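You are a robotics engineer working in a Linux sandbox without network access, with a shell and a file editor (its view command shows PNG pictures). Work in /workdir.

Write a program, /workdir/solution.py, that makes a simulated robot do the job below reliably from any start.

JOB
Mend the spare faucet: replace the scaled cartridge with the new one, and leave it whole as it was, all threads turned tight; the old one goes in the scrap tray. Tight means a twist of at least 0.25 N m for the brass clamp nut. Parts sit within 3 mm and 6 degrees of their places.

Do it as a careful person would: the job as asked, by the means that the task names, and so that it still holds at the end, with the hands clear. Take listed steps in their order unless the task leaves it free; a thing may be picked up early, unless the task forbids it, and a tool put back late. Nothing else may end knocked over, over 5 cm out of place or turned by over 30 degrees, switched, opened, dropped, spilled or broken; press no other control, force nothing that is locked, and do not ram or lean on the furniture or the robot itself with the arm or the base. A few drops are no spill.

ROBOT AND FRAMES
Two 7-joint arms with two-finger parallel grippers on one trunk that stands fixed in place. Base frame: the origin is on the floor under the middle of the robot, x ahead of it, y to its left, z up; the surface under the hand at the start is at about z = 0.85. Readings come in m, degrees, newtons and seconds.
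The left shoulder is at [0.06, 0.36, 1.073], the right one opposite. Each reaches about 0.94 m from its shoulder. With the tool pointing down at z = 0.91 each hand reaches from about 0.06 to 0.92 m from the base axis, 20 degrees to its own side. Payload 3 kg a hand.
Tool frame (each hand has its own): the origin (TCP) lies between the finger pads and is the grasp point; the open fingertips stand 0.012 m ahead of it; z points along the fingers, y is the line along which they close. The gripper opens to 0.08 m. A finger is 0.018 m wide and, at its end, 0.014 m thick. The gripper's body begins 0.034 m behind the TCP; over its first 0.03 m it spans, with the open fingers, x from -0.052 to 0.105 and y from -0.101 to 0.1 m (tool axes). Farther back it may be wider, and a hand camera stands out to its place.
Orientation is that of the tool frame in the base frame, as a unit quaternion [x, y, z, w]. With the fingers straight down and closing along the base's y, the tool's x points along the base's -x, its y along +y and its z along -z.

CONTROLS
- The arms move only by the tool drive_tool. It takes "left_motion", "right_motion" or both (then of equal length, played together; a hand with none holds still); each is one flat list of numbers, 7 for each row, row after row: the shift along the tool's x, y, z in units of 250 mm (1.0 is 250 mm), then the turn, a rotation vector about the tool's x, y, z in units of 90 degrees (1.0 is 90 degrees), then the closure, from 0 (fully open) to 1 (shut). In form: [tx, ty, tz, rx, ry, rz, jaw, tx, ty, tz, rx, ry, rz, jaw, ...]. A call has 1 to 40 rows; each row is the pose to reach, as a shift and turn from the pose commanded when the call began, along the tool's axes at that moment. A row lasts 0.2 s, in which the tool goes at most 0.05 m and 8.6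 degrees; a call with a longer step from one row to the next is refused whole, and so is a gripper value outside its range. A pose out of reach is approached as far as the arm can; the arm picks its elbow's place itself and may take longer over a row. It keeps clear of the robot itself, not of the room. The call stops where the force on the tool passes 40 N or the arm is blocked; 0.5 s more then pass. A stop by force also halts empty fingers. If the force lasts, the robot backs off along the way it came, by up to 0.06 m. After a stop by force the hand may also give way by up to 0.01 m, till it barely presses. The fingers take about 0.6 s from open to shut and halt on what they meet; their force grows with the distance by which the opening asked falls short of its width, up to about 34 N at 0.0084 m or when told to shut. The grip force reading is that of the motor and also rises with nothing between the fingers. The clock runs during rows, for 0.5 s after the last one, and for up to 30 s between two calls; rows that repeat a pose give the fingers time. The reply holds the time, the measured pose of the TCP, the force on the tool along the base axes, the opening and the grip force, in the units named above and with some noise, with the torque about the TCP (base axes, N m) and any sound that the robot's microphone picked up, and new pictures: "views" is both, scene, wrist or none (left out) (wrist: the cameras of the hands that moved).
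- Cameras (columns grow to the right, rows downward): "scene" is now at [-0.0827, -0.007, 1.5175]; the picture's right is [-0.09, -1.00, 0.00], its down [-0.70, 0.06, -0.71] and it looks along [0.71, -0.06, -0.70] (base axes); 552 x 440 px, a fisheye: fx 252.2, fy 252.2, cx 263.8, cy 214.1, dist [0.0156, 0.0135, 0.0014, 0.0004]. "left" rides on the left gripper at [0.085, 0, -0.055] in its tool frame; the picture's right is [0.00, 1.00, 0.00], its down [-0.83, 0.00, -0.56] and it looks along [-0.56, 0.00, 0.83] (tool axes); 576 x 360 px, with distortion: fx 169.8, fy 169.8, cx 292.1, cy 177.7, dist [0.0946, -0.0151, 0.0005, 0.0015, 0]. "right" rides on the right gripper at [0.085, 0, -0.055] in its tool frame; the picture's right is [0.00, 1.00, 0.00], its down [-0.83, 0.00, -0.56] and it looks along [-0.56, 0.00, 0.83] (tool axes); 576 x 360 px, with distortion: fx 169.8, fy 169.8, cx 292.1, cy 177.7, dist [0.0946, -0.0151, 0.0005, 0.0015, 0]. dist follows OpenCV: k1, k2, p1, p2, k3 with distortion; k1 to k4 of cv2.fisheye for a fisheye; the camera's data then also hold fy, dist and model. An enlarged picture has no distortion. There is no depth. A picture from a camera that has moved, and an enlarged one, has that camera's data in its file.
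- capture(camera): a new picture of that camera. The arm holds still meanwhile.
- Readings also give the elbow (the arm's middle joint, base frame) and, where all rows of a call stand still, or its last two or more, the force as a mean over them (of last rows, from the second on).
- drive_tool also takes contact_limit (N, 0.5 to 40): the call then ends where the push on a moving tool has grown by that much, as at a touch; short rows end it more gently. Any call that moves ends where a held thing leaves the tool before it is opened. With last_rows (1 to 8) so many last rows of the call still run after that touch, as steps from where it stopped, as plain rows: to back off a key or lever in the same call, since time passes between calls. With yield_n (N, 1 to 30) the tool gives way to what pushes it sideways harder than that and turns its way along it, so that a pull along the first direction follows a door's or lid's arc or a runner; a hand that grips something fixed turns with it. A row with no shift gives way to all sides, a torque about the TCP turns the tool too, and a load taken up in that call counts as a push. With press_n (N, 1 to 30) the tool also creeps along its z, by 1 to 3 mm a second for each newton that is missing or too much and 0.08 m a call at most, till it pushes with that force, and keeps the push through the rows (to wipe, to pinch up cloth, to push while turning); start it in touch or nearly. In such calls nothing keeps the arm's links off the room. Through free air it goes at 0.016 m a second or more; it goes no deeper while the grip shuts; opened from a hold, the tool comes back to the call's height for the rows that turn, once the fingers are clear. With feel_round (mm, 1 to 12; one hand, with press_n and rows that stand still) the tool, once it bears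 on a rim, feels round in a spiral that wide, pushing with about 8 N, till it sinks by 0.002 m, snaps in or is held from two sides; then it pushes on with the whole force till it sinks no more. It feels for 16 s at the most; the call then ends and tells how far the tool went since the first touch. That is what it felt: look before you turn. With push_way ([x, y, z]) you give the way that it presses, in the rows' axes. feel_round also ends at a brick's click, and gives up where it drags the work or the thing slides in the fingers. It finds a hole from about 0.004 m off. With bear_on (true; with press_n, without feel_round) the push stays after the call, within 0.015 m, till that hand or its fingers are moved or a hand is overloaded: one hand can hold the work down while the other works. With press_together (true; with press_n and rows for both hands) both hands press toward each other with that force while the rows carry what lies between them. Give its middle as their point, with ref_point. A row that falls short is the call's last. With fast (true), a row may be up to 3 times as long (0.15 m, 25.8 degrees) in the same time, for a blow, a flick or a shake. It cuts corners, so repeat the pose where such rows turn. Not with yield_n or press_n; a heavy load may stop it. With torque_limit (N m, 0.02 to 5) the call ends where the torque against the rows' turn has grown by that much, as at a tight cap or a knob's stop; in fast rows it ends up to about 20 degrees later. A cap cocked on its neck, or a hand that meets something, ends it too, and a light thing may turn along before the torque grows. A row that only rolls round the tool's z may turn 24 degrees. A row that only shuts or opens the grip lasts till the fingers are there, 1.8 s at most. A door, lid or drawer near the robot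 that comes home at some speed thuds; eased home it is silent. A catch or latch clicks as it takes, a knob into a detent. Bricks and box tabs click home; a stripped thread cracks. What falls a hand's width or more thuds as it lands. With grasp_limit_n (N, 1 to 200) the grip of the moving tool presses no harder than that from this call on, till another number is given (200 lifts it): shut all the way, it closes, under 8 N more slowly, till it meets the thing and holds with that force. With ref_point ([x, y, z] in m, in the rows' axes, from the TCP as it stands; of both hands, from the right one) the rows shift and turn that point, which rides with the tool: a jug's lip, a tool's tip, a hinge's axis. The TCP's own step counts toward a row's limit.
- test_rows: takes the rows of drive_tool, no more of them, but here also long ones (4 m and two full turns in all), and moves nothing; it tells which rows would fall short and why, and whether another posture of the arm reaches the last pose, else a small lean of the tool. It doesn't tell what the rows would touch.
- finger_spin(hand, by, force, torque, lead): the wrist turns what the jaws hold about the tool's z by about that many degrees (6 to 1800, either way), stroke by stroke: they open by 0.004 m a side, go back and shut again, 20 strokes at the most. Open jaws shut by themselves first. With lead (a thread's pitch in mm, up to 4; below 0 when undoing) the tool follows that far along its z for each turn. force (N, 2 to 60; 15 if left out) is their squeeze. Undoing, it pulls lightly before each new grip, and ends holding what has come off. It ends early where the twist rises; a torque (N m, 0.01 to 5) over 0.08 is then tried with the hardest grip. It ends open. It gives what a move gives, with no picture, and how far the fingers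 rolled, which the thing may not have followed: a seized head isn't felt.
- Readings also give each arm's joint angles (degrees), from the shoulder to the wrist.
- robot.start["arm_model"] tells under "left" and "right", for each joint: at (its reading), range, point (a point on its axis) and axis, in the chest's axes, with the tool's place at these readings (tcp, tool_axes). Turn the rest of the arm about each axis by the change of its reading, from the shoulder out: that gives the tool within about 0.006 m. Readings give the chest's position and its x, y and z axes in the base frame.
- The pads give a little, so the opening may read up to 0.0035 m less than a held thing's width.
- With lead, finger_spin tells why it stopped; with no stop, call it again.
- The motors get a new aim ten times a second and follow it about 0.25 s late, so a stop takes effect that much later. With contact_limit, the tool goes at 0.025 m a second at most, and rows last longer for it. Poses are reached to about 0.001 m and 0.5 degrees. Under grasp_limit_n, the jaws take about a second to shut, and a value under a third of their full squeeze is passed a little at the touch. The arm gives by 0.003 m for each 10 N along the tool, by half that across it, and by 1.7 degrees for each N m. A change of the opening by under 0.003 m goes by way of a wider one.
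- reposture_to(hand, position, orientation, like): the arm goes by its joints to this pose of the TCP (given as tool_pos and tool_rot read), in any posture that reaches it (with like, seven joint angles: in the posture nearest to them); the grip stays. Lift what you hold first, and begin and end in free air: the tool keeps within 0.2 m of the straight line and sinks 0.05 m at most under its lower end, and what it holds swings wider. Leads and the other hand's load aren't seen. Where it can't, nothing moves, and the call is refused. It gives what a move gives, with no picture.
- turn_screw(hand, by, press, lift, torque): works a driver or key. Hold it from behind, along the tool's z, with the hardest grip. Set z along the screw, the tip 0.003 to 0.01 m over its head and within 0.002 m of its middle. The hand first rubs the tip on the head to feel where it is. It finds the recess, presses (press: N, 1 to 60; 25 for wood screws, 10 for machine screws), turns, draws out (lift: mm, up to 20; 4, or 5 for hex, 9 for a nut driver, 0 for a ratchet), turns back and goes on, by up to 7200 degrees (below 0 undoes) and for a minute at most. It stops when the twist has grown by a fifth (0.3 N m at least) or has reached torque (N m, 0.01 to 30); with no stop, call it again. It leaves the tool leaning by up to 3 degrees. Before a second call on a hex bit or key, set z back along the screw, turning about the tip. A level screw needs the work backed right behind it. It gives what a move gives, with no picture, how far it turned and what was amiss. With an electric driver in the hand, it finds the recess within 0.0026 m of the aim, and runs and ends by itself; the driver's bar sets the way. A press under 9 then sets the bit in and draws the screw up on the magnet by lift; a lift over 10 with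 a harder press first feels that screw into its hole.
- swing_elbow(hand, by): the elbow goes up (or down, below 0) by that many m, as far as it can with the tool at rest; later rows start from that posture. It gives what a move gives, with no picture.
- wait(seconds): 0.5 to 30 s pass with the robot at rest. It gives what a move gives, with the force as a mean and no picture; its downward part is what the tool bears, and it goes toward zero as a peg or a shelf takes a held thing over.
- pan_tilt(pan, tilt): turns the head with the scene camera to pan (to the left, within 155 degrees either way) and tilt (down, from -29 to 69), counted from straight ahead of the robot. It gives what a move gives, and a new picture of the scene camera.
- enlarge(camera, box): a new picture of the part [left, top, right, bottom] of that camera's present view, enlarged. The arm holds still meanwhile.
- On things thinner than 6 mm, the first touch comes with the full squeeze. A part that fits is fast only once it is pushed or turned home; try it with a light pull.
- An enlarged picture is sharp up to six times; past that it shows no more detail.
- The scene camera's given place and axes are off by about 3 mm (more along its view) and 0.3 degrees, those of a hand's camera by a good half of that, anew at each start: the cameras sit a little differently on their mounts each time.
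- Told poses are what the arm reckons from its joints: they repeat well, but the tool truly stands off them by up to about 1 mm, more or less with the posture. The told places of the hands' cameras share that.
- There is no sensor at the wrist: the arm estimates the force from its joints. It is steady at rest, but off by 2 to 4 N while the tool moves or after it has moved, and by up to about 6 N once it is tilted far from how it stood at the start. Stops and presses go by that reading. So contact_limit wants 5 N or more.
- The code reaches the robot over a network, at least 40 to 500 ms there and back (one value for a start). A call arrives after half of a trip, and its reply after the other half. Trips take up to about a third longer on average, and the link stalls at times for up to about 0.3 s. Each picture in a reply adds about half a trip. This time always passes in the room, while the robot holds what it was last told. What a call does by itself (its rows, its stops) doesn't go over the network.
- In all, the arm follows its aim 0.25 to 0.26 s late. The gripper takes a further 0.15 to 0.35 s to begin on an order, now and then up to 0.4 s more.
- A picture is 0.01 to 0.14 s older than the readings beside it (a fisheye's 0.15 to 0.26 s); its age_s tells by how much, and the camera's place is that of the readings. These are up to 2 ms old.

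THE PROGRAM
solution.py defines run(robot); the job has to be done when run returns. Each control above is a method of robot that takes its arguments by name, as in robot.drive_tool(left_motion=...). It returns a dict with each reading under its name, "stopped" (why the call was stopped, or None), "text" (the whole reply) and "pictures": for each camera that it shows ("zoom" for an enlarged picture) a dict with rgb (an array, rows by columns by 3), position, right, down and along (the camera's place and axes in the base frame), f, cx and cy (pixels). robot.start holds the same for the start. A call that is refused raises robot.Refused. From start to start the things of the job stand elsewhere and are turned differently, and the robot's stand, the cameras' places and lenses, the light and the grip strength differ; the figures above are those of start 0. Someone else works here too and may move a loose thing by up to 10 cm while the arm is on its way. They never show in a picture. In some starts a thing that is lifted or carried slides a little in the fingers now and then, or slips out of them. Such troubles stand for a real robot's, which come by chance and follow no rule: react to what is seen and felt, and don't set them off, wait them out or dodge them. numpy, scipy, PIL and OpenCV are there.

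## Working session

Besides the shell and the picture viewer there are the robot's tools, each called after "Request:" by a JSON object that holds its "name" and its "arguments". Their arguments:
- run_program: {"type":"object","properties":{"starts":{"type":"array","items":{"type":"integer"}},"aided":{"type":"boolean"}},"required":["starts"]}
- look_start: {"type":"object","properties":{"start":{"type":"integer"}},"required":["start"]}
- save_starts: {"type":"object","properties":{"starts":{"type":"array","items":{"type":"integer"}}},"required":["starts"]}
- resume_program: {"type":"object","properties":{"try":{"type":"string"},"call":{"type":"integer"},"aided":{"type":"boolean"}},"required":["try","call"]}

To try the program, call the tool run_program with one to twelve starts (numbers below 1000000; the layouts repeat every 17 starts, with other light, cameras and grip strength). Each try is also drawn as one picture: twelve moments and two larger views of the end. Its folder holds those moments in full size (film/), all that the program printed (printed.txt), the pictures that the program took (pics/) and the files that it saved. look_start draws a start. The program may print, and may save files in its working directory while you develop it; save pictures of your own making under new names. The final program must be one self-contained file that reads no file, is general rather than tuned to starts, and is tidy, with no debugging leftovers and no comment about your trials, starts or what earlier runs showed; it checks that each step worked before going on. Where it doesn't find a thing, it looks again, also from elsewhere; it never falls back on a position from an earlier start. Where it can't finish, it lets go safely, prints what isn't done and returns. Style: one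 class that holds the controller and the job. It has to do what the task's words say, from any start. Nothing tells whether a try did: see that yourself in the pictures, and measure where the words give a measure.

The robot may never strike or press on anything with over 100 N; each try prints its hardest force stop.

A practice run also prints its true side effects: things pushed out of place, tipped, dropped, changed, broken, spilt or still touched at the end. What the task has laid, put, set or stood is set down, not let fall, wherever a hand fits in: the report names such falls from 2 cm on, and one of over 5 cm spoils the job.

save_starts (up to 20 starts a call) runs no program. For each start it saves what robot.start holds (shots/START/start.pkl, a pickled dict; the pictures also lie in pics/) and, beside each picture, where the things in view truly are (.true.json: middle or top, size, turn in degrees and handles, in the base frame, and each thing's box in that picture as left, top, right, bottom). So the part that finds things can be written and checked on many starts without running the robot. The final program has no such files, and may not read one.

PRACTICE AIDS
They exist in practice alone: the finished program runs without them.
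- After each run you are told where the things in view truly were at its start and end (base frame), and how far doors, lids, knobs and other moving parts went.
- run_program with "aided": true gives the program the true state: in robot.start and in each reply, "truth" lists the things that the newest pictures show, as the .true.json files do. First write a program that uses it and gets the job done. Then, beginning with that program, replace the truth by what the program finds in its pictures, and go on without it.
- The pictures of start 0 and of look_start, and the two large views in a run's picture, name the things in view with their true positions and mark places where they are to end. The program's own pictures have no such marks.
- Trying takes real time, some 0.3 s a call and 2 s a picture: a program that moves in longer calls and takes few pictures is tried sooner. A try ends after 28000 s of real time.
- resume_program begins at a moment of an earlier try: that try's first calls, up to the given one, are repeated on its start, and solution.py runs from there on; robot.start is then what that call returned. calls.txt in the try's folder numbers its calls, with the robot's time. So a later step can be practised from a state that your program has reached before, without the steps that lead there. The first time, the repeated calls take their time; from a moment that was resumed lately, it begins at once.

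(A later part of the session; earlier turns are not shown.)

```bash
cd /workdir; sed -n 1,440p src/c_class.py
```

```text
def grasps(name, pose):
    """The grips and tool poses that may suit a loose part, each with the angle by which the fingers close askew."""
    usual = Grip(UP * PARTS[name].hold, PARTS[name].width, tip=UP)
    yaws = heading(pose[0][:, 0 if name == LEVER else 2]) + np.arange(0, 360, 15)
    for grip, yaw, bank in product([usual] + SPARE_GRIPS[name], yaws, (0, -14, 14, -28, 28)):
        across = turn(UP, yaw) @ turn(LEFT, bank) @ AHEAD
        wanted = across @ pose[0]
        square = unit(wanted * [1, 1, 0] if grip.squeeze is None else np.multiply(grip.squeeze, wanted @ grip.squeeze))
        skew = np.degrees(np.arccos(min(square @ wanted, 1)))
        skew += 40 * (name == LEVER and abs(square[0]) > 0.53) * abs(square[0])
        if skew > 46:
            continue
        if skew < 10:
            across, skew = pose[0] @ square, 0
        down = unit(across * across[2] - UP)
        level = np.c_[np.cross(across, down), across, down]
        for tilt in range(-50, 36, 10 if skew else 5):
            yield grip, skew, (turn(across, -tilt) @ level, outward(pose, np.array(grip.point)) + UP * grip.rise)


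class FaucetRepair:
    """Controller and job. A step that goes wrong raises RuntimeError and is taken up again from what is seen."""

    def __init__(self, robot):
        self.robot = robot
        self.readings = dict(robot.start)
        self.lenses = dict(robot.start["pictures"])
        self.casts = {camera: colour_cast(picture) for camera, picture in self.lenses.items()}
        self.mounts = {hand: chain(invert(self.tool(hand)), camera_pose(self.lenses[hand])) for hand in SIDE}
        self.mount_errors = {hand: np.zeros(3) for hand in SIDE}
        chest = np.transpose(robot.start["chest axes"]), np.array(robot.start["chest position"])
        self.shoulders = {hand: outward(chest, np.array(robot.start["arm_model"][hand]["point"][0])) for hand in SIDE}
        self.aims = {hand: self.tool(hand) for hand in SIDE}
        self.openings = {hand: WIDEST for hand in SIDE}
        self.shapes = {name: build_shape(name) for name in SHAPES}
        self.mounted = []
        self.set_mounted([OLD, NUT, COVER, LEVER])
        self.places, self.last_seen, self.held = {}, {}, {}
        self.first_views = {}
        self.failed_grasps = []
        self.snapped = False
        self.room = np.zeros(GRID.shape[:2])
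        self.leaflet_gap = np.ones(GRID.shape[:2])

    # Moving

    def call(self, control, **arguments):
        reply = getattr(self.robot, control)(**arguments)
        self.readings.update(reply)
        self.snapped |= "heard: snap" in reply["text"]
        return reply

    def tool(self, hand):
        return (Rotation.from_quat(self.readings[f"{hand}_tool_rot"]).as_matrix(),
                np.array(self.readings[f"{hand}_tool_pos"], float))

    def rows(self, hand, poses):
        rows, previous = [], np.zeros(3)
        for pose in poses:
            rotation, shift = chain(invert(self.aims[hand]), pose)
            short_way = rotation_vector(rotation)
            previous = min(short_way, short_way - 360 * unit(short_way), key=lambda way: length(way - previous))
            rows += [*shift / 0.25, *previous / 90, 1 - self.openings[hand] / WIDEST]
        return {f"{hand}_motion": [float(value) for value in rows]}

    def drive(self, hand, poses, **options):
        """Play poses row by row. True if a contact or torque limit ended the move."""
        for first in range(0, len(poses), 40):
            batch = poses[first:first + 40]
            stop = self.call("drive_tool", **self.rows(hand, batch), **options)["stopped"]
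            short = length(batch[-1][1] - self.tool(hand)[1]) > 0.01 and "press_n" not in options
            self.aims[hand] = self.tool(hand) if stop or short or "press_n" in options else batch[-1]
            if hand in self.held and ("left the tool" in (stop or "") or self.readings[f"{hand}_width"] < 0.003):
                name = self.held.pop(hand).name
                self.last_seen[name] = self.tool(hand)[1]
                raise RuntimeError(f"the {name} slipped out of the fingers")
            if stop and ("asked" in stop or "feel_round" in options):
                return True
            if stop or short:
                raise RuntimeError(stop or f"the {hand} hand fell short of its aim")
        return False

    def wrist_yaw(self, hand, pose):
        """A pose's yaw, counted so that it does not wrap within the wrist's range, and its offset from mid-range."""
        middle = heading(pose[1] - self.shoulders[hand]) - 45 * SIDE[hand]
        offset = wrap(swing_and_yaw(pose[0])[1] - middle)
        return middle + offset, offset

    def line(self, hand, start, end, stride=0.04):
        """Poses along a straight move that turns the wrist the way its range allows."""
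        swings = [swing_and_yaw(pose[0])[0] for pose in (start, end)]
        yaws = [self.wrist_yaw(hand, pose)[0] for pose in (start, end)]
        turning = abs(yaws[1] - yaws[0]) + length(swings[1] - swings[0])
        count = int(max(length(end[1] - start[1]) / stride, turning / 8.3)) + 1
        steps = np.linspace([*start[1], *swings[0], yaws[0]], [*end[1], *swings[1], yaws[1]], count + 1)[1:]
        return [(turn(step[3:6], 1) @ pointing_down(step[6]), step[:3]) for step in steps]

    def move(self, hand, pose, stride=0.04, **options):
        return self.drive(hand, self.line(hand, self.aims[hand], pose, stride), **options)

    def settle(self, hand, pose):
        """Move to a pose in free air, and once more if the readings show the tool off it."""
        self.move(hand, pose, 0.015)
        if length(self.tool(hand)[1] - pose[1]) > 0.0012:
            self.drive(hand, [pose])
            self.aims[hand] = self.tool(hand)
            self.move(hand, pose)

    def roll(self, hand, degrees, rise=0.0, preload=0.0, **options):
        """Turn the downward hand anticlockwise on the spot while it rises."""
        rotation, position = self.aims[hand]
        shares = np.linspace(0, 1, int(abs(degrees) / 23) + 2)[1:]
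        poses = [(rotation @ turn(UP, -degrees * share), position + UP * (preload + rise * share)) for share in shares]
        return self.drive(hand, [(rotation, position + UP * preload)] * (preload != 0) + poses, **options)

    def wrist_play(self, hand):
        """How far the downward hand can still turn clockwise (below zero) and anticlockwise."""
        limits = np.add(self.robot.start["arm_model"][hand]["range"][6], (18, -18))
        return np.sort(SIDE[hand] * (limits - self.readings[f"{hand}_joint angles"][6]))

    def set_opening(self, hand, width):
        self.openings[hand] = min(width, WIDEST)
        self.drive(hand, [self.aims[hand]])

    def travel(self, hand, pose):
        """Go to a pose, as low as is safe over whatever stands in between, with the other arm out of the way."""
        other = OTHER[hand]
        if length(pose[1] - REST[hand]) > 0.02 and length(self.aims[other][1] - REST[other]) > 0.02:
            self.rest(other)
        steps = [self.aims[hand]] + self.line(hand, self.aims[hand], pose, 0.03)
        lifts = np.pad([self.lift_needed(hand, step) for step in steps], 1)
        route = steps[:1] + [raised(step, lifts[i:i + 3].max()) for i, step in enumerate(steps)] + [pose]
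        self.drive(hand, [row for start, end in zip(route, route[1:]) for row in self.line(hand, start, end)])

    def rest(self, hand):
        self.travel(hand, (pointing_down(-45 * SIDE[hand]), np.array(REST[hand])))

    def back_off(self, hand):
        self.move(hand, withdrawn(self.aims[hand], STANDOFF), 0.018)

    def straighten(self, hand):
        """Bring an empty arm that a leaning grip has left twisted back into its first posture."""
        if abs(self.readings[f"{hand}_joint angles"][4]) > 35 and hand not in self.held:
            self.rest(hand)
            self.call("reposture_to", hand=hand, position=self.readings[f"{hand}_tool_pos"],
                      orientation=self.readings[f"{hand}_tool_rot"], like=self.robot.start[f"{hand}_joint angles"])
            self.aims[hand] = self.tool(hand)

    # Planning

    def set_mounted(self, names):
        self.mounted = names
        self.shapes[BODY] = build_shape(BODY, *names)

    def home(self, name):
        return raised(self.places[BODY], PARTS[name].home)

    def wrist(self, hand, pose):
        """Where the wrist lies on the tool's axis, and the offset from there to the end of the forearm."""
        centre = withdrawn(pose, 0.207)[1]
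        return centre, 0.088 * unit(np.cross(pose[0][:, 2], np.cross(self.shoulders[hand] - centre, pose[0][:, 2])))

    def reaches(self, hand, pose):
        span = self.shoulders[hand] - sum(self.wrist(hand, pose))
        pointing_away = pose[0][:, 2] @ unit((pose[1] - self.shoulders[hand]) * [1, 1, 0])
        return 0.27 < length(span) < 0.7 and abs(self.wrist_yaw(hand, pose)[1]) < 148 and pointing_away < 0.5

    def hand_points(self, hand, pose, opening=None, loaded=True):
        """Points on the gripper and on what it holds."""
        finger = FINGER + LEFT * (opening or max(self.openings[hand], self.readings[f"{hand}_width"])) / 2
        points = [finger, finger * [1, -1, 1], HAND]
        if loaded and hand in self.held:
            points.append(outward(self.held[hand].pose, self.shapes[self.held[hand].name].points[::3]))
        return outward(pose, np.vstack(points))

    def clearance(self, hand, pose, opening=None, ignore=None):
        """Least distance of the hand, its load and its wrist from the things whose places are known."""
        points = self.hand_points(hand, pose, opening)
        centre, offset = self.wrist(hand, pose)
        joints = np.array([centre + turn(pose[0][:, 2], angle) @ offset for angle in (-40, 0, 40)]
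                          + [centre, withdrawn(pose, 0.14)[1]])
        radii = np.r_[np.zeros(len(points)), np.full(len(joints), 0.06)]
        points = np.vstack([points, joints])
        gaps = [distance_to(self.shapes[name], place, points) for name, place in self.places.items() if name != ignore]
        gaps.append(on_grid(self.leaflet_gap, points) + 0.25 * (points[:, 2] - COUNTER) + (points[:, 2] > 1.18))
        return (np.min(gaps, axis=0) - radii).min()

    def lift_needed(self, hand, pose):
        """How far over a pose the hand and its load pass clear of everything on the counter."""
        least = max(COUNTER + HEADROOM - self.hand_points(hand, pose)[:, 2].min(), 0)
        lift = max(COUNTER + 0.3 - pose[1][2], 0)
        while lift > least and (gap := self.clearance(hand, raised(pose, lift)) - 0.018) > 0.002:
            lift = max(lift - gap, least)
        return lift

    def lowest_fit(self, hand, pose, opening, floor, beyond):
        """By how much a pose has to be raised for the fingers to clear a floor, and the gripper what lies beyond."""
        heights = self.hand_points(hand, pose, opening, loaded=False)[:, 2]
        return max(0, floor + 0.003 - heights[:2 * len(FINGER)].min(), beyond + 0.005 - heights[2 * len(FINGER):].min())

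    def clutter(self, hand, pose, opening):
        """How deep the gripper dips to the height of plates and the like where the counter is not bare."""
        points = self.hand_points(hand, pose, opening, loaded=False)
        dips = np.maximum(COUNTER + 0.026 - points[:, 2], 0) * (on_grid(self.room, points) == 0)
        return dips[2 * len(FINGER):].max() + 0.05 * dips.max()

    def try_grasp(self, name, hand, grip, skew, tool, spare):
        """A grasp worked out against the part and all that stands round it; None if it does not fit."""
        shape, pose = self.shapes[name], self.places[name]
        surface = outward(pose, np.vstack([shape.points, shape.spots]))
        floor = surface[:, 2].min()
        lift = self.lowest_fit(hand, tool, grip.width + spare, floor, np.clip(floor, COUNTER, COUNTER + 0.008))
        tool = raised(tool, lift)
        x, y, z = inward(tool, surface).T
        width = 2 * abs(y[(abs(x) < 0.0105) & (z < 0.013)]).max(initial=grip.width / 2)
        opening = min(width + spare, WIDEST)
        if (lift > 0.011 or width > (WIDEST - 0.009 if skew else grip.width + 0.003)
                or distance_to(shape, pose, outward(tool, HAND)).min() < 0.004):
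            return None
        gap = 1
        for way in (tool, withdrawn(tool, STANDOFF / 2), withdrawn(tool, STANDOFF),
                    raised(withdrawn(tool, STANDOFF), 0.05)):
            gap = min(gap, self.clearance(hand, way, opening, name) - 0.002 * (hand == "right"))
            if gap < 0.002 or not self.reaches(hand, way):
                return None
        failures = sum(length(tool[1] - other[1]) < 0.012 and abs(tool[0][:, 1] @ other[0][:, 1]) > 0.95
                       for other in self.failed_grasps)
        risk = (4000 * max(0.012 - gap, 0) + 3000 * self.clutter(hand, tool, opening) + 1000 * (0.02 - spare)
                + 15000 * max(lift - 0.007, 0) + 0.02 * abs(self.wrist_yaw(hand, tool)[1]) + 150 * failures)
        return Record(cost=risk, hand=hand, tool=tool, opening=opening, width=None if skew else grip.width)

    def plan_grasp(self, name, hands):
        """How to take a loose part so that it can be stood upright soonest; None if no hand gets at it."""
        rotation, options = self.places[name][0], []
        for grip, skew, tool in grasps(name, self.places[name]):
            tip = (UP if grip.tip is None or name == OLD or skew else rotation @ grip.tip) @ tool[0]
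            upending = np.degrees(np.arctan2(-tip[0], -tip[2]))
            cost = (max(grip.cost, 250 * (skew > 0)) + 2 * skew + 0.3 * lean(-tool[0][:, 2])
                    + max(upending - 35, -55 - upending, 0) / 2 + abs(upending) / 2
                    + 8 * (name == LEVER) * length(tool[0][:, 1] - rotation[:, 1]) ** 0.5)
            options += [(cost + 40 * rank, hand, grip, skew, tool, spare)
                        for rank, hand in enumerate(hands) for spare in (0.02, 0.012)]
        best = None
        for cost, *option in sorted(options, key=itemgetter(0)):
            if best and cost > best.cost:
                break
            plan = self.try_grasp(name, *option)
            if plan and (best is None or cost + plan.cost < best.cost):
                best = plan
                best.cost += cost
        return best

    def way_out(self, hand):
        """The pose a little way off from which the hand and its load can rise most freely."""
        rotation, position = self.aims[hand]

        def freedom(shift):
            steps = [shift / 2] + [shift + UP * height for height in np.arange(0, 0.1, 0.015)]
            return min(0.004, *(self.clearance(hand, (rotation, position + step)) for step in steps))

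        asides = [way * out + UP * up for out, up in ((0.015, 0.025), (0.04, 0.012)) for way in circle(8)]
        return rotation, position + max([UP * 0.03] + asides * bool(position[2] < COUNTER + 0.09), key=freedom)

    def carrying(self, hand, yaw, slant=0):
        """Tool orientation near a yaw at which the held part stands upright, or short of that by the slant."""
        axis = pointing_down(yaw) @ self.held[hand].pose[0][:, 2]
        return righting(axis, slant) @ pointing_down(yaw)

    def standing(self, hand, rotation, spot):
        """Tool pose at which the held part touches a level surface with its axis over the spot."""
        held = self.held[hand]
        pose = chain((rotation, np.zeros(3)), held.pose)
        lowest = outward(pose, self.shapes[held.name].points)[:, 2].min()
        return rotation, spot - outward(pose, UP * PARTS[held.name].hold) * [1, 1, 0] - UP * lowest

    def plan_set_down(self, hand, spots, slants, on_counter=True):
        """The first of the slants and spots, with a yaw, at which the held part can be let go; else None."""
        opening = self.readings[f"{hand}_width"] + 0.022
        present = self.wrist_yaw(hand, self.aims[hand])[0]
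        yaws = sorted(range(-240, 241, 20), key=lambda yaw: abs(yaw - present))[:18]
        for slant in slants:
            trial = self.standing(hand, self.carrying(hand, 0, slant), np.zeros(3))
            if self.lowest_fit(hand, trial, opening, -0.0025, -0.0015) > 0:
                continue
            for margin, spot, yaw in product((0.016, 0.006), spots, yaws):
                tool = self.standing(hand, self.carrying(hand, yaw, slant), spot)
                if not (self.reaches(hand, tool) and self.reaches(hand, raised(tool, 0.1))):
                    continue
                points = self.hand_points(hand, tool, opening)
                if on_counter and on_grid(self.room, points[points[:, 2] < COUNTER + 0.026]).min() < margin / 2:
                    continue
                if all(self.clearance(hand, way, opening) > margin
                       for way in (tool, raised(tool, 0.04), raised(tool, 0.08), withdrawn(tool, STANDOFF))):
                    return spot, yaw, slant
        return None

    def free_spots(self, hands, goal, wanted):
        """Spots of bare counter that the hands reach; first those near the goal that have the room wanted."""
        room = self.room.copy()
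        for name in set(self.places) & set(PARTS):
            room = np.minimum(room, distance_to(self.shapes[name], self.places[name], GRID + UP * 0.02) - 0.015)
        usable = ((room > 0.026) & (GRID[..., 0] < self.places[BODY][1][0]))[::3, ::3]
        spots, room = GRID[::3, ::3][usable], room[::3, ::3][usable]
        order = np.argsort(length(spots - goal) - 6 * np.minimum(room, wanted))
        return [spot for spot in spots[order] if all(0.36 < length((spot - self.shoulders[hand])[:2]) < 0.73
                                                     for hand in hands)][:150]

    def viewpoints(self, hand, target):
        """Clear tool poses from which the hand's camera sees a point, the closest first."""
        around = target + 0.025 * circle(6)
        present = swing_and_yaw(self.aims[hand][0])[1]
        for (distance, tilt), step in product(((0.175, 0), (0.22, 0), (0.3, 0), (0.28, 20)), range(1, 13)):
            rotation = pointing_down(present + 30 * (step // 2) * (-1) ** step, tilt)
            eye = target - distance * rotation @ self.mounts[hand][0][:, 2]
            tool = rotation, eye - rotation @ self.mounts[hand][1]
            faucet = self.places[BODY]
            if (self.reaches(hand, tool) and self.clearance(hand, tool, WIDEST) > 0.02
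                    and exposed(self.shapes[BODY], inward(faucet, around), inward(faucet, eye)).mean() > 0.6):
                yield tool

    # Seeing

    def look(self, camera, target, half):
        """An enlarged view that takes in half (m) to each side of a point."""
        lens = self.lenses[camera]
        seen = inward(chain(self.tool(camera), self.mounts[camera]) if camera in SIDE else camera_pose(lens), target)
        angles = np.arctan2(seen[:2], seen[2]) + np.arctan(half / length(seen)) * np.array([[-1], [1]])
        corners = (lens["cx"], lens["cy"]) + lens["f"] * np.tan(angles.clip(-1.2, 1.2))
        box = corners.clip(0, lens["rgb"].shape[1::-1]).astype(int).ravel().tolist()
        picture = self.call("enlarge", camera=camera, box=box)["pictures"]["zoom"]
        if camera not in SIDE:
            return make_view(picture, camera_pose(picture)[1], self.casts[camera])
        tool = chain(camera_pose(picture), invert(self.mounts[camera]))
        edge = self.readings[f"{camera}_width"] / 2
        blocks = [((0, side * (edge + y), z), size) for side in (-1, 1)
                  for y, z, size in ((0.007, 0, (0.011, 0.009, 0.013)), (0.018, -0.024, (0.013, 0.012, 0.012)))]
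        gripper = Record(drums=[], bars=[((np.eye(3), np.array(middle)), np.array(size))
                                         for middle, size in blocks + [((0, 0, -0.07), (0.021, 0.1, 0.036))]])
        view = make_view(picture, camera_pose(picture)[1] + tool[0] @ self.mount_errors[camera], self.casts[camera],
                         [(gripper, tool)])
        view.tool = tool
        return view

    def overview(self, lookout):
        """The counter as the head and, from above, the left hand see it."""
        self.openings["left"] = WIDEST
        self.travel("left", (pointing_down(0, -15), np.array(lookout)))
        middle = np.array([0.57, (lookout[1] + LOOKOUTS[0][1]) / 2, COUNTER])
        way = unit(middle - self.lenses["scene"]["position"])
        self.lenses.update(self.call("pan_tilt", pan=round(heading(way)), tilt=round(lean(way) - 90))["pictures"])
        views = [self.look("scene", middle, 0.44), self.look("left", [lookout[0] + 0.03, lookout[1], COUNTER], 0.34)]
        self.first_views.setdefault(lookout, views)
        return views

    def find_faucet(self):
        """Locate the faucet on its stand, and map the bare counter and the leaflet round it."""
        for lookout in LOOKOUTS:
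            head, above = self.overview(lookout)
            for middle, yaw in dark_slabs(head):
                tool = pointing_down(0), middle + [-0.06, 0, 0.28]
                if not self.reaches("left", tool):
                    continue
                self.travel("left", tool)
                view = self.look("left", middle + UP * 0.09, 0.12)
                turns = [turn(UP, yaw + flip + step) for flip in (0, 180) for step in (-6, -3, 0, 3, 6)]
                offset = np.multiply(SHAPES[BODY]["bars"][0][0], [0.001, 0.001, 0])
                mark, pose = search([view], self.shapes[BODY], [(way, middle - way @ offset) for way in turns],
                                    0.04, (0.01, 0.01, 0.003, 0, 0, 5), pitch=0.003)
                if mark > CONVINCING - 0.1:
                    self.places[BODY] = pose[0], np.r_[pose[1][:2], COUNTER]
                    self.room = room_within(bare_counter(head) & bare_counter(above))
                    leaflet = paper_beyond(head, pose[1][0] + 0.05)
                    self.leaflet_gap = cv2.distanceTransform((~leaflet).astype(np.uint8), cv2.DIST_L2, 5).clip(0, 250)
                    self.leaflet_gap = self.leaflet_gap * CELL - room_within(leaflet)
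                    return
        raise RuntimeError("the faucet is not to be seen")

    def find_tray(self, hands=tuple(SIDE)):
        """Locate the scrap tray from above, searching the counter for it if it is not where it was."""
        sightings = (red_tray(view, 0.02) for lookout in LOOKOUTS for view in self.overview(lookout))
        for guesses in ([self.places.pop(TRAY, None)], sightings):
            for _, middle in filter(None, guesses):
                for hand in hands:
                    way = unit((middle - self.shoulders[hand]) * [1, 1, 0])
                    tool = pointing_down(heading(way)), middle - 0.05 * way + UP * 0.2
                    if not self.reaches(hand, tool):
                        continue
                    self.openings[hand] = WIDEST
                    self.travel(hand, tool)
                    pose = red_tray(self.look(hand, middle, 0.15), 0.024)
                    if pose:
                        self.places[TRAY] = pose
                        return
        raise RuntimeError("the scrap tray is not to be seen")

    def calibrate(self):
        """Find how far the left camera sits off its told place, from views all round the whole faucet."""
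        top = self.home(LEVER)[1] + UP * 0.02
        spout = heading(self.places[BODY][0][:, 0])
        self.travel("left", (pointing_down(spout), top + UP * STANDOFF))
        views = [self.look("left", top, 0.042)]
        for end in (0, 1):
            self.roll("left", self.wrist_play("left")[end] + (20, -20)[end])
            views.append(self.look("left", top, 0.042))
        self.face(spout)
        self.move("left", (pointing_down(spout), top + UP * 0.005), 0.02)
        views.append(self.look("left", top - UP * 0.01, 0.042))
        self.back_off("left")
        for radius in (0.014, 0.002):
            poses = [raised(self.places[BODY], height) for height in (-0.004, 0, 0.004)]
            fits = [search([view], self.shapes[BODY], poses, radius, (0.005, 0.005, 0.005, 0, 0, 4)) for view in views]
            rows, gaps = [], []
            for view, (_, pose) in zip(views, fits):
                ray = unit(top - view.eye)
                trust = np.eye(3) - 0.7 * np.outer(ray, ray)
                rows.append(trust @ np.c_[AHEAD, LEFT, -view.tool[0]])
                gaps.append(trust @ (pose[1] - self.places[BODY][1]))
            rows, gaps = np.vstack(rows), np.concatenate(gaps)
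            change = np.linalg.lstsq(rows, gaps, rcond=None)[0]
            self.places[BODY] = fits[0][1][0], self.places[BODY][1] + np.r_[change[:2], 0]
            self.mount_errors["left"] += change[2:]
            for view in views:
                view.eye = view.eye + view.tool[0] @ change[2:]
        if min(mark for mark, _ in fits) < CONVINCING or abs(rows @ change - gaps).max() > 0.001:
            self.mount_errors["left"][:] = 0
            raise RuntimeError("the views of the faucet do not agree")

    def face(self, yaw):
        """Roll the left hand on the spot to a yaw."""
        aim = self.aims["left"]
        self.roll("left", self.wrist_yaw("left", (pointing_down(yaw), aim[1]))[0] - self.wrist_yaw("left", aim)[0])

    def fit_faucet(self, views, shape):
        return search(views, shape, [self.places[BODY]], 0.012, (0.005, 0.005, 0, 0, 0, 4), tries=3)

    def inspect(self, name):
        """Look at the top of the faucet from two sides: the named part's pose if it sits straight on it, else None."""
        below = [other for other in self.mounted if other != name]
        beneath, shape = build_shape(BODY, *below), self.shapes[name]
```

```bash
cd /workdir; sed -n 441,870p src/c_class.py; cat src/dev.py; cat exp/drop.py
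```

```text
        for _ in range(2):
            spout = heading(self.places[BODY][0][:, 0])
            target = self.home(name)[1] + UP * PARTS[name].hold
            self.openings["left"] = WIDEST
            self.travel("left", (pointing_down(spout), target + UP * (STANDOFF + 0.01)))
            views = [self.look("left", target, 0.045)]
            self.face(spout - 100 * np.sign(self.wrist_yaw("left", self.aims["left"])[1]))
            views.append(self.look("left", target, 0.045))
            self.face(spout)
            whole, faucet = max(self.fit_faucet(views, beneath), self.fit_faucet(views, build_shape(BODY, *below, name)),
                                key=itemgetter(0))
            if whole > CONVINCING:
                self.places[BODY] = faucet
            for view in views:
                view.screens.append((beneath, self.places[BODY]))
            home = self.home(name)
            poses = [(turn(UP, yaw) @ home[0], home[1] + UP * height) for height in np.arange(0, 0.036, 0.0025)
                     for yaw in (range(-30, 31, 6) if name == LEVER else [0])]
            mark, pose = search(views, shape, poses, 0.006, (0.003, 0.003, 0.003, 5, 5, 5 * (name == LEVER)))
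            if mark < CONVINCING + 0.1:
                centred = home[0], home[1] - home[0] @ (PARTS[name].middle * [1, 1, 0])
                askew = hunt(views, name, shape, centred, 180, disc(0.036, 0.006, np.arange(-0.012, 0.055, 0.006)))
                mark, pose = askew if askew[0] > mark + 0.05 else (mark, pose)
            if max(whole, mark) > CONVINCING:
                straight = mark > CONVINCING and lean(pose[0][:, 2]) < 8 and length((pose[1] - home[1])[:2]) < 0.004
                straight = straight and (name != LEVER or pose[0][:, 0] @ home[0][:, 0] > 0.8)
                self.set_mounted(below + [name] if straight else below)
                if mark > CONVINCING and not straight:
                    self.places[name] = pose
                return pose if straight else None
            self.find_faucet()
        raise RuntimeError("the top of the faucet does not look as it should")

    def in_hand(self, hand):
        """Measure how the held part sits between the fingers. False if the picture does not tell."""
        held, shape = self.held[hand], self.shapes[self.held[hand].name]
        view = self.look(hand, outward(chain(self.tool(hand), held.pose), UP * PARTS[held.name].hold), 0.042)
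        expected = chain(view.tool, held.pose)
        mark, pose = search([view], shape, [expected], 0.005, (0.004, 0.004, 0.002, 1, 1 + 7 * (held.name == LEVER), 8),
                            view.tool[0][:, [0, 2, 1]], levels=(-0.003, 0, 0.003))
        if mark < CONVINCING + 0.1:
            slid = hunt([view], held.name, shape, expected, 36, disc(0.018, 0.006, np.arange(-3, 3) * 0.006))
            mark, pose = slid if slid[0] > max(mark, CONVINCING) + 0.08 else (mark, pose)
        if mark > CONVINCING:
            held.pose = chain(invert(view.tool), pose)
        return mark > CONVINCING

    def confirm(self, hand, name):
        """Check from where the hand is that a loose part lies at its known place, and correct that place."""
        known = self.places.pop(name)
        self.last_seen[name] = outward(known, PARTS[name].middle)
        view = self.look(hand, self.last_seen[name], 0.048)
        view.screens += [(self.shapes[other], place) for other, place in self.places.items()]
        poses = [(turn(UP, yaw) @ known[0], known[1]) for yaw in (-6, 0, 6)]
        mark, pose = search([view], self.shapes[name], poses, 0.014,
                            (0.005, 0.005, 0.003 * (hand == "right"), 1, 1, 6))
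        if mark > CONVINCING:
            self.places[name] = pose
        return mark > CONVINCING

    def examine(self, name, spot):
        """Look closely round a spot from two sides for a part that may lie any way up; gives (agreement, pose)."""
        target = np.r_[spot[:2], COUNTER + 0.024]
        for hand in SIDE:
            tools = list(self.viewpoints(hand, target))
            second = next((tool for tool in tools if tool[0][:, 1] @ tools[0][0][:, 1] < 0.6), None)
            if second:
                self.openings[hand], views = WIDEST, []
                for tool in (tools[0], second):
                    self.travel(hand, tool)
                    views.append(self.look(hand, target, 0.07))
                    views[-1].screens += [(self.shapes[other], place) for other, place in self.places.items()]
                return hunt(views, name, self.shapes[name], (np.eye(3), target - PARTS[name].middle), 180,
                            disc(0.045, 0.006, np.arange(-4, 6) * 0.006))
        return 0, None

    def suspects(self, name, lookout):
        """Spots where the part's colour shows, or where the counter has changed since it was first seen."""
        evidence = 0
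        for view, first in zip(self.overview(lookout), self.first_views[lookout]):
            now, shown = seen_from_above(view, view.tones, 0.018)
            change = now - seen_from_above(first, first.tones, 0.018)[0]
            signs = np.clip(length((change - np.median(change[shown], axis=0)) * [1, 2]) / 0.15 - 0.5, 0, 1)
            if PARTS[name].colour != PLAIN:
                signs = 0.3 * signs + 2 * seen_from_above(view, view.colours == PARTS[name].colour, 0.018)[0]
            for other in set(self.places) & set(PARTS):
                shown &= distance_to(self.shapes[other], self.places[other], GRID + UP * 0.018) > 0.022
            for height in np.arange(0.1, 0.18, 0.01):
                ray = unit(self.places[BODY][1] + UP * height - view.eye)
                shown &= length(np.cross(GRID + UP * 0.018 - view.eye, ray)) > 0.03
            evidence = evidence + cv2.GaussianBlur((signs * shown).astype(np.float32), (0, 0), 3.5)
        return peaks(evidence * (self.leaflet_gap > -0.02) * NEAR, 0.15, 0.05, 4)

    def find(self, name):
        """Find a loose part, wherever on the counter it has got to."""
        sightings, tried = [(0, None)], []
        for lookout in LOOKOUTS:
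            for spot in self.suspects(name, lookout) + [self.last_seen.get(name)] * (name in self.last_seen):
                if all(length((spot - other)[:2]) > 0.03 for other in tried) and sightings[-1][0] < CONVINCING + 0.08:
                    tried.append(spot)
                    sightings.append(self.examine(name, spot))
            mark, pose = max(sightings, key=itemgetter(0))
            if mark > CONVINCING + (0.03 if lookout != LOOKOUTS[-1] else -0.08):
                self.places[name] = pose
                return
        raise RuntimeError(f"the {name} is nowhere to be seen")

    # Handling

    def grip(self, hand, name, pose, width):
        """Close on a part at a pose and check by the opening that it is held; a skewed grip has no set width."""
        opening = self.openings[hand]
        self.set_opening(hand, 0)
        least, most = (width - 0.004, width + 0.003) if width else (0.004, opening - 0.004)
        if not least < self.readings[f"{hand}_width"] < most:
            self.set_opening(hand, opening)
            raise RuntimeError(f"the fingers did not close on the {name}")
        self.held[hand] = Record(name=name, width=width, pose=chain(invert(self.tool(hand)), pose))

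    def release(self, hand):
        """Open the fingers a little; gives the pose in which the part was left."""
        pose = chain(self.tool(hand), self.held.pop(hand).pose)
        self.set_opening(hand, self.readings[f"{hand}_width"] + 0.018)
        return pose

    def approach(self, hand, tool):
        """Bring the open fingers round a part, ready to stop at a touch."""
        self.settle(hand, withdrawn(tool, 0.04))
        if self.move(hand, tool, 0.004, contact_limit=8) and length(self.tool(hand)[1] - tool[1]) > 0.003:
            raise RuntimeError("the fingers met something on their way in")

    def pick(self, name, hands):
        """Take a loose part up with the first of the hands that suits; gives that hand."""
        if name not in self.places:
            self.find(name)
        plan, planned = self.plan_grasp(name, hands), self.places[name]
        if plan is None:
            del self.places[name]
            raise RuntimeError(f"no hand can get at the {name}")
        hand, tool = plan.hand, plan.tool
        self.openings[hand] = plan.opening
        self.travel(hand, withdrawn(tool, STANDOFF))
        if not self.confirm(hand, name):
            raise RuntimeError(f"the {name} is no longer where it was")
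        pose = self.places.pop(name)
        change = chain(pose, invert(planned))
        position = np.r_[outward(change, tool[1])[:2], tool[1][2]]
        self.failed_grasps.append(tool)
        self.approach(hand, (turn(UP, heading(change[0][:, 0])) @ tool[0], position))
        self.grip(hand, name, pose, plan.width)
        if self.move(hand, self.way_out(hand), 0.005, contact_limit=12):
            self.move(hand, (self.aims[hand][0], position), 0.005, contact_limit=12)
            self.release(hand)
            raise RuntimeError(f"the {name} is caught on something")
        self.failed_grasps.clear()
        self.in_hand(hand)
        return hand

    def lower(self, hand, spot, yaw, slant):
        """Set the held part on a spot by touch, let go, and check that it stayed there."""
        name = self.held[hand].name
        self.travel(hand, raised(self.standing(hand, self.carrying(hand, yaw, slant), spot), HEADROOM))
        measured = self.in_hand(hand)
        tool = self.standing(hand, self.carrying(hand, yaw, slant), spot)
        if measured and self.move(hand, raised(tool, 0.014), 0.005, contact_limit=10):
            self.room = np.minimum(self.room, length(GRID - spot) - 0.03).clip(0)
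            raise RuntimeError(f"something is in the way of the {name}")
        fingers = self.hand_points(hand, tool, loaded=False)[:, 2].min() - spot[2]
        if not self.move(hand, raised(tool, -0.012 - fingers), 0.002, contact_limit=5):
            raise RuntimeError(f"the {name} did not touch down")
        self.places[name] = self.release(hand)
        self.back_off(hand)
        self.confirm(hand, name)
        self.straighten(hand)

    def set_down(self, hand, next_hand="left"):
        """Put the held part on bare counter within reach of the next hand, as near upright as the grip allows."""
        held = self.held[hand]
        slants = (0, 8, 16, 100) if held.name in (OLD, NEW) else (0, 10, 20, 30, 38, 44, 90, 100, 110, 180)
        spots = self.free_spots({hand, next_hand}, self.places[BODY if next_hand == "left" else TRAY][1],
                                0.045 if lean(-held.pose[0][:, 2]) < 20 else 0.08)
        plan = self.plan_set_down(hand, spots, slants)
        if plan is None:
            raise RuntimeError(f"there is no room to set the {held.name} down")
        self.lower(hand, *plan)

    def fetch(self, name):
        """Get a part into the left hand, gripped from above: off the faucet, or by way of the counter if need be."""
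        seated = None if name in self.places else self.inspect(name)
        if seated:
            return self.pull_off(name, seated)
        for _ in range(5):
            hand = self.pick(name, ["left", "right"])
            held = self.held[hand]
            if hand == "left" and held.width == PARTS[name].width and lean(-held.pose[0][:, 2]) < 15:
                return
            self.set_down(hand)
        raise RuntimeError(f"the {name} cannot be brought upright")

    def pull_off(self, name, seated):
        """Grip the part on top of the faucet and draw it off, undoing its thread if it has one."""
        part = PARTS[name]
        yaw = heading((seated if name == LEVER else self.places[BODY])[0][:, 0])
        self.openings["left"] = part.width + 0.02
        self.approach("left", (pointing_down(yaw), outward(seated, UP * part.hold)))
        if name == NUT:
            self.unscrew(seated)
        else:
            self.grip("left", name, seated, part.width)
            if self.move("left", raised(self.aims["left"], 0.012), 0.003, contact_limit=14):
                self.release("left")
                raise RuntimeError(f"the {name} does not come off")
        self.set_mounted(self.mounted[:-1])
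        self.move("left", (self.aims["left"][0], self.home(NEW)[1] + UP * (0.085 + part.hold)), 0.012)
        self.in_hand("left")

    def regrip_nut(self, height, end):
        """With open fingers, roll to one end of the wrist's range and grip the nut at a height over its seat."""
        nut = raised(self.home(NUT), height)
        self.roll("left", self.wrist_play("left")[end])
        self.settle("left", (pointing_down(swing_and_yaw(self.aims["left"][0])[1]), nut[1] + UP * PARTS[NUT].hold))
        self.grip("left", NUT, nut, PARTS[NUT].width)

    def unscrew(self, seated):
        """Undo the nut stroke by stroke under a light pull; ends holding it just clear of its thread."""
        height = max(seated[1][2] - self.home(NUT)[1][2], 0)
        for _ in range(10):
            self.regrip_nut(height, 0)
            stroke = self.wrist_play("left")[1]
            self.roll("left", stroke, THREAD_PITCH * stroke / 360, preload=0.0012,
                      torque_limit=0.45 if height > 0.001 else 1.2)
            height += THREAD_PITCH * (stroke - self.wrist_play("left")[1]) / 360 * (height < THREAD_LENGTH)
            if height > THREAD_LENGTH - 0.0004 and not self.move("left", raised(self.aims["left"], 0.012), 0.002,
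                                                                 contact_limit=8):
                return
            self.release("left")
        raise RuntimeError("the clamp nut does not come off its thread")

    def insert(self, name):
        """Lower the held part onto the faucet and push it home; the nut is left on the mouth of its thread."""
        rest = THREAD_LENGTH * (name == NUT)
        for _ in range(3):
            spout = heading(self.places[BODY][0][:, 0])
            yaw = spout + 180 * (name == LEVER and self.held["left"].pose[0][0, 0] > 0)
            top = self.home(name)[1] + UP * PARTS[name].entry
            self.travel("left", self.standing("left", self.carrying("left", yaw), top + UP * 0.05))
            mark, faucet = self.fit_faucet([self.look("left", top - UP * 0.008, 0.042)], self.shapes[BODY])
            if mark < CONVINCING:
                raise RuntimeError("the faucet is no longer where it was")
            self.places[BODY] = faucet
            if not self.in_hand("left"):
                raise RuntimeError(f"the {name} is not seen between the fingers")
            held = self.held["left"].pose
            rotation = self.carrying("left", yaw)
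            if name == LEVER:
                rotation = turn(UP, heading(faucet[0][:, 0]) - heading(rotation @ held[0][:, 0])) @ rotation
            tool = rotation, self.home(name)[1] + UP * rest - rotation @ held[1]
            self.settle("left", raised(tool, PARTS[name].entry - rest + 0.008))
            self.snapped = False
            self.move("left", raised(tool, -0.003), 0.002, contact_limit=6)
            if self.tool("left")[1][2] > tool[1][2] + 0.007:
                self.drive("left", [self.aims["left"]], press_n=10, feel_round=3)
            if self.tool("left")[1][2] < tool[1][2] + 0.007:
                if name != NUT:
                    self.push(tool[1][2])
                if name in (NEW, NUT) or self.snapped:
                    self.release("left")
                    self.set_mounted(self.mounted + [name])
                    return
            self.move("left", raised(self.aims["left"], 0.05), 0.012)
        raise RuntimeError(f"the {name} does not go on")

    def push(self, level):
        """Press the held part down to just beyond a height of the tool, then ease off."""
        self.move("left", raised(self.aims["left"], level - 0.004 - self.aims["left"][1][2]), 0.0015, contact_limit=14)
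        self.move("left", raised(self.aims["left"], self.tool("left")[1][2] - self.aims["left"][1][2]))

    def tighten(self, slack):
        """Turn the held nut on in short steps; gives the greatest twist that both the torque and the arm's give show."""
        twists = []
        while len(twists) < 8 and max(twists, default=0) < 2 * TIGHT:
            self.roll("left", -4)
            give = heading((self.tool("left")[0] @ self.aims["left"][0].T)[:, 0])
            twists.append(min(self.readings["left_ft_torque"][2] - slack, give / WRIST_GIVE))
        return max(twists)

    def screw_down(self):
        """Run the nut down its thread stroke by stroke until it seats and takes more than the twist asked for."""
        height = THREAD_LENGTH
        for _ in range(10):
            slack = self.readings["left_ft_torque"][2]
            self.regrip_nut(height, 1)
            stroke = self.wrist_play("left")[0] + 30
            sink, before = min(-THREAD_PITCH * stroke / 360, height), self.wrist_play("left")[1]
            seated = self.roll("left", stroke, -sink, preload=-0.001, torque_limit=0.3)
            height = max(height - THREAD_PITCH * (self.wrist_play("left")[1] - before) / 360, 0)
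            twist = self.tighten(slack) if seated and height < THREAD_PITCH else 0
            self.release("left")
            if twist > 1.4 * TIGHT:
                print(f"The clamp nut took a twist of {twist:.2f} N m.")
                return
        raise RuntimeError("the clamp nut does not get tight")

    def in_tray(self, name):
        if name not in self.places:
            self.find(name)
        middle = inward(self.places[TRAY], outward(self.places[name], PARTS[name].middle))
        return (abs(middle) < (0.07, 0.05, 0.04)).all()

    def plan_tray(self, hand):
        spots = outward(self.places[TRAY], np.array(sorted(lattice((-45, 45), (-30, 30), (4, 4)), key=length)))
        return self.plan_set_down(hand, spots, (0, 100), on_counter=False)

    def free_hands(self):
        """After trouble: get clear of the work and put down whatever is still held."""
        for hand in SIDE:
            if self.lift_needed(hand, self.aims[hand]) > 0.02:
                clear = self.way_out(hand) if hand in self.held else withdrawn(self.aims[hand], STANDOFF)
                if self.reaches(hand, clear):
                    self.move(hand, clear, 0.012)
            if hand in self.held:
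                self.set_down(hand)
            self.straighten(hand)

    # The job: each step gives True once the pictures show that it is done.

    def survey(self, name):
        """Find the faucet, the tray and the spare, and stand the spare up while the counter is still clear."""
        if not self.mount_errors["left"].any():
            self.find_faucet()
            self.calibrate()
            for lookout in LOOKOUTS[1:]:
                self.overview(lookout)
        if TRAY not in self.places:
            self.find_tray()
        if name not in self.places:
            self.find(name)
        if lean(self.places[name][0][:, 2]) < 15:
            return True
        self.set_down(self.pick(name, ["left", "right"]))
        return False

    def take_off(self, name):
        self.fetch(name)
        self.set_down("left")
        if name not in self.places:
            self.find(name)
        return True

    def scrap(self, name):
        """Set the part down in the tray, passing it over the counter to the hand that reaches there."""
        if TRAY not in self.places:
            self.find_tray()
        hands = sorted(SIDE, key=lambda side: length(self.shoulders[side] - self.places[TRAY][1]))
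        hand, seated = "left", None if name in self.places else self.inspect(name)
        if seated:
            self.pull_off(name, seated)
        elif self.in_tray(name) and not self.plan_grasp(name, hands):
            return True
        else:
            hand = self.pick(name, hands)
        plan = self.plan_tray(hand)
        if plan is None:
            self.set_down(hand, OTHER[hand])
            return False
        self.lower(hand, *plan)
        self.find_tray([hand, OTHER[hand]])
        return self.in_tray(name)

    def is_home(self, name):
        pose = self.inspect(name)
        if pose is None:
            return False
        rotation, shift = chain(invert(self.home(name)), pose)
        return length(shift) < 0.002 and length(rotation_vector(rotation) * [1, 1, name == LEVER]) < 4

    def put_on(self, name):
        self.fetch(name)
        self.insert(name)
        if name == NUT:
            self.screw_down()
        self.back_off("left")
        return self.is_home(name)

    def persist(self, step, name):
        """Repeat a step until it is done, clearing the hands after each mishap."""
        for _ in range(12):
            try:
                if step(name):
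                    return
            except RuntimeError as trouble:
                print(f"{trouble}; taking the step up again")
                self.recover()
        raise RuntimeError("too many attempts")

    def recover(self):
        for _ in range(3):
            try:
                return self.free_hands()
            except RuntimeError as trouble:
                print(trouble)
        raise RuntimeError("the hands cannot be freed")

    def run(self):
        steps = [("find", self.survey, NEW)]
        steps += [("take off", self.take_off, name) for name in (LEVER, COVER, NUT)]
        steps += [("scrap", self.scrap, OLD)]
        steps += [("fit", self.put_on, name) for name in (NEW, NUT, COVER, LEVER)]
        try:
            while steps:
                self.persist(*steps[0][1:])
                steps.pop(0)
        except Exception as trouble:
            print(f"Stopped: {trouble}. Not done: " + ", ".join(f"{verb} the {name}" for verb, _, name in steps))
        try:
            self.recover()
            for hand in SIDE:
                self.rest(hand)
        except (RuntimeError, self.robot.Refused) as trouble:
            print(f"The hands are not clear: {trouble}")
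        if not steps:
            print("The faucet is mended.")


def run(robot):
    FaucetRepair(robot).run()


# ---- development wrapper (logging only) ----
import contextlib, traceback, pickle, time, sys
np.set_printoptions(precision=1, suppress=True, linewidth=200)
TN={LEVER:'faucet lever',COVER:'chrome cover',NUT:'brass clamp nut',OLD:'scaled cartridge',NEW:'cartridge',BODY:'faucet body'}
def fp(p):
    return f'{p[1]*1e3} lean {lean(p[0][:,2]):.1f}@{heading(p[0][:,2]):.0f} x@{heading(p[0][:,0]):.1f}'
def fa(a):
    if isinstance(a,tuple) and len(a)==2 and getattr(a[0],'shape',0)==(3,3): return fp(a)
    if isinstance(a,(tuple,list)): return '('+', '.join(fa(x) for x in a[:4])+')'
    if isinstance(a,np.ndarray): return str(a*1e3)
    if isinstance(a,Record): return ' '.join(f'{k}={fa(v)}' for k,v in vars(a).items())
    if isinstance(a,float): return f'{a:.4g}'
    return str(a)
class Dev(FaucetRepair):
    def __init__(s,robot):
        s.depth=0; s.truth={}; s.views=[]; s.fits=[]; s.n=0; s.touched=set()
        super().__init__(robot)
    def log(s,*a): print(f"{s.readings['time_s']:6.1f}",' '*s.depth,*a)
    def call(s,control,**k):
        s.touched|={TN[h.name] for h in s.held.values()}
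        o=super().call(control,**k); s.n+=1
        for t in o.get('truth') or []:
            p=s.truth.get(t['name']); s.truth[t['name']]=t
            if p and 'centre' in t and length(np.subtract(p['centre'],t['centre']))>.004 and t['name'] not in s.touched: s.log('MOVED',t['name'],p['centre'],p['tilt'],'->',t['centre'],t['tilt'])
            if t['name'] not in [TN[h.name] for h in s.held.values()]: s.touched.discard(t['name'])
        s.touched|={TN[h.name] for h in s.held.values()}
        h='right' if 'right_motion' in k or k.get('hand')=='right' else 'left'
        if control not in('enlarge','pan_tilt','wait','test_rows'):
            sw,yw=swing_and_yaw(s.tool(h)[0])
            s.log('.',s.n,control[:5],h[0],len(k.get(h+'_motion',[]))//7,{a:b for a,b in k.items() if 'motion' not in a} or '',s.tool(h)[1]*1e3,f'y{yw:.1f} t{length(sw):.1f}','F',o[h+'_contact_force'],'Tz',o[h+'_ft_torque'][2],'w',o[h+'_width'],o[h+'_gripper_force'],'j',[round(j) for j in o[h+'_joint angles']],(o['stopped'] or '')[:110],*[l for l in o['text'].split('\n') if 'heard' in l or 'short' in l])
        if control=='enlarge': s.pic=o['pictures']['zoom']
        return o
    def look(s,camera,target,half):
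        v=super().look(camera,target,half); v.id=len(s.views)
        s.views.append(dict(pic=s.pic,eye=v.eye,cast=s.casts[camera],cam=camera,tool=getattr(v,'tool',None),screens=v.screens,truth=dict(s.truth),by=sys._getframe(1).f_code.co_name,t=s.readings['time_s']))
        return v
    def persist(s,*a):
        try: return super().persist(*a)
        except Exception:
            for l in traceback.format_exc().split('\n')[-12:]: s.log('TB',l)
            raise
    def tr(s,name):
        t=s.truth.get(TN.get(name))
        return f"  TRUE {np.array(t['centre'])*1e3} tilt {t['tilt']} yaw {t['yaw']} z {t['foot_top_z']}" if t else ''
def traced(name):
    inner=getattr(FaucetRepair,name)
    def f(s,*a,**k):
        quiet=name in('tighten','suspects','plan_grasp','plan_set_down','is_home','in_hand','confirm','release','grip')
        if not quiet: s.log('>',name,*[fa(x) for x in a])
        s.depth+=1; t0=time.process_time()
        try: r=inner(s,*a,**k)
        finally: s.depth-=1
        part=[x for x in a if isinstance(x,str) and x in TN]
        extra=fp((s.held[a[0]].pose[0]*[[-1],[1],[-1]],s.held[a[0]].pose[1])) if name=='in_hand' else s.mount_errors['left']*1e3 if name=='calibrate' else ''
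        s.log('<',name,*part,fa(r) if r is not None else '',extra,f'cpu {time.process_time()-t0:.1f}',s.tr(part[0]) if part else '')
        return r
    setattr(Dev,name,f)
for _n in 'survey take_off scrap put_on find_faucet find_tray calibrate inspect in_hand confirm examine suspects find pick lower set_down pull_off unscrew insert screw_down tighten plan_grasp plan_set_down free_hands is_home hand_over'.split():
    if hasattr(FaucetRepair,_n): traced(_n)
_search=search
def search(views,shape,poses,radius,*a,**k):
    r=_search(views,shape,poses,radius,*a,**k)
    DEV.fits.append(dict(views=[v.id for v in views],eyes=[v.eye for v in views],shape=shape,pose=r[1],mark=r[0],args=(poses,radius,a,k)))
    DEV.log(f'fit#{len(DEV.fits)-1} v{[v.id for v in views]} {r[0]:.2f}',fp(r[1]))
    return r
def job(x): x.run()
def run(robot):
    global DEV
    DEV=x=Dev(robot)
    with open('log.txt','w') as f, contextlib.redirect_stdout(f):
        try: job(x)
        except Exception: print('CRASH',traceback.format_exc())
    pickle.dump(dict(views=x.views,fits=x.fits,room=x.room,leaflet=x.leaflet_gap,places=x.places),open('rec.pkl','wb'))
    print('\n'.join(l[:110] for l in open('log.txt').read().split('\n') if l and not l[:6].strip().replace('.','').isdigit())[-500:])

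# practice only: let go of the load once per step, somewhere on its way, to exercise the recovery
def job(x):
    rng=np.random.default_rng(int(abs(sum(x.robot.start['left_tool_pos']))*1e4)+int(x.lenses['scene']['f']*100))
    armed=[0]; inner=x.travel
    def travel(hand,pose):
        if armed[0] and hand in x.held:
            armed[0]-=1
            steps=[x.aims[hand]]+x.line(hand,x.aims[hand],pose,0.01)
            p=steps[rng.integers(len(steps))]
            p=(turn(turn(UP,rng.uniform(0,360))@AHEAD,rng.uniform(0,28))@p[0],p[1])
            if not x.reaches(hand,raised(p,.05)): p=steps[len(steps)//2]
            inner(hand,raised(p,x.lift_needed(hand,p)))
            x.log('INJECT',x.held[hand].name)
            a=x.aims[hand]; w=x.readings[f'{hand}_width']+0.012
            b=(a[0],a[1]+turn(UP,rng.uniform(0,360))@AHEAD*0.012+UP*0.01)
            x.openings[hand]=w; x.call('drive_tool',**x.rows(hand,[a,b,b]));x.aims[hand]=b
            x.move(hand,raised(b,0.04))
            x.set_opening(hand,0); x.set_opening(hand,0)
        inner(hand,pose)
    x.travel=travel
    inner_recover=x.recover; count=[0]
    def recover():
        count[0]+=1; inner_recover()
        if count[0]>4: count[0]=-9; raise ValueError('given up')
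    x.recover=recover
    x.persist(x.survey,NEW)
    for step,name in [(x.take_off,n) for n in (LEVER,COVER,NUT)]+[(x.scrap,OLD)]+[(x.put_on,n) for n in (NEW,NUT,COVER,LEVER)]:
        armed[0]=1; count[0]=0; t=x.readings['time_s']
        try:
            x.persist(step,name); x.log('RESULT ok',name,round(x.readings['time_s']-t))
        except Exception as e:
            x.log('RESULT FAIL',name,e); FAILS.append(f'{name}: {e}')
            try: x.recover()
            except Exception: break
    for h in SIDE: x.rest(h)
FAILS=[]
_run=run
def run(robot):
    with contextlib.redirect_stdout(None): _run(robot)
    print(FAILS)
```

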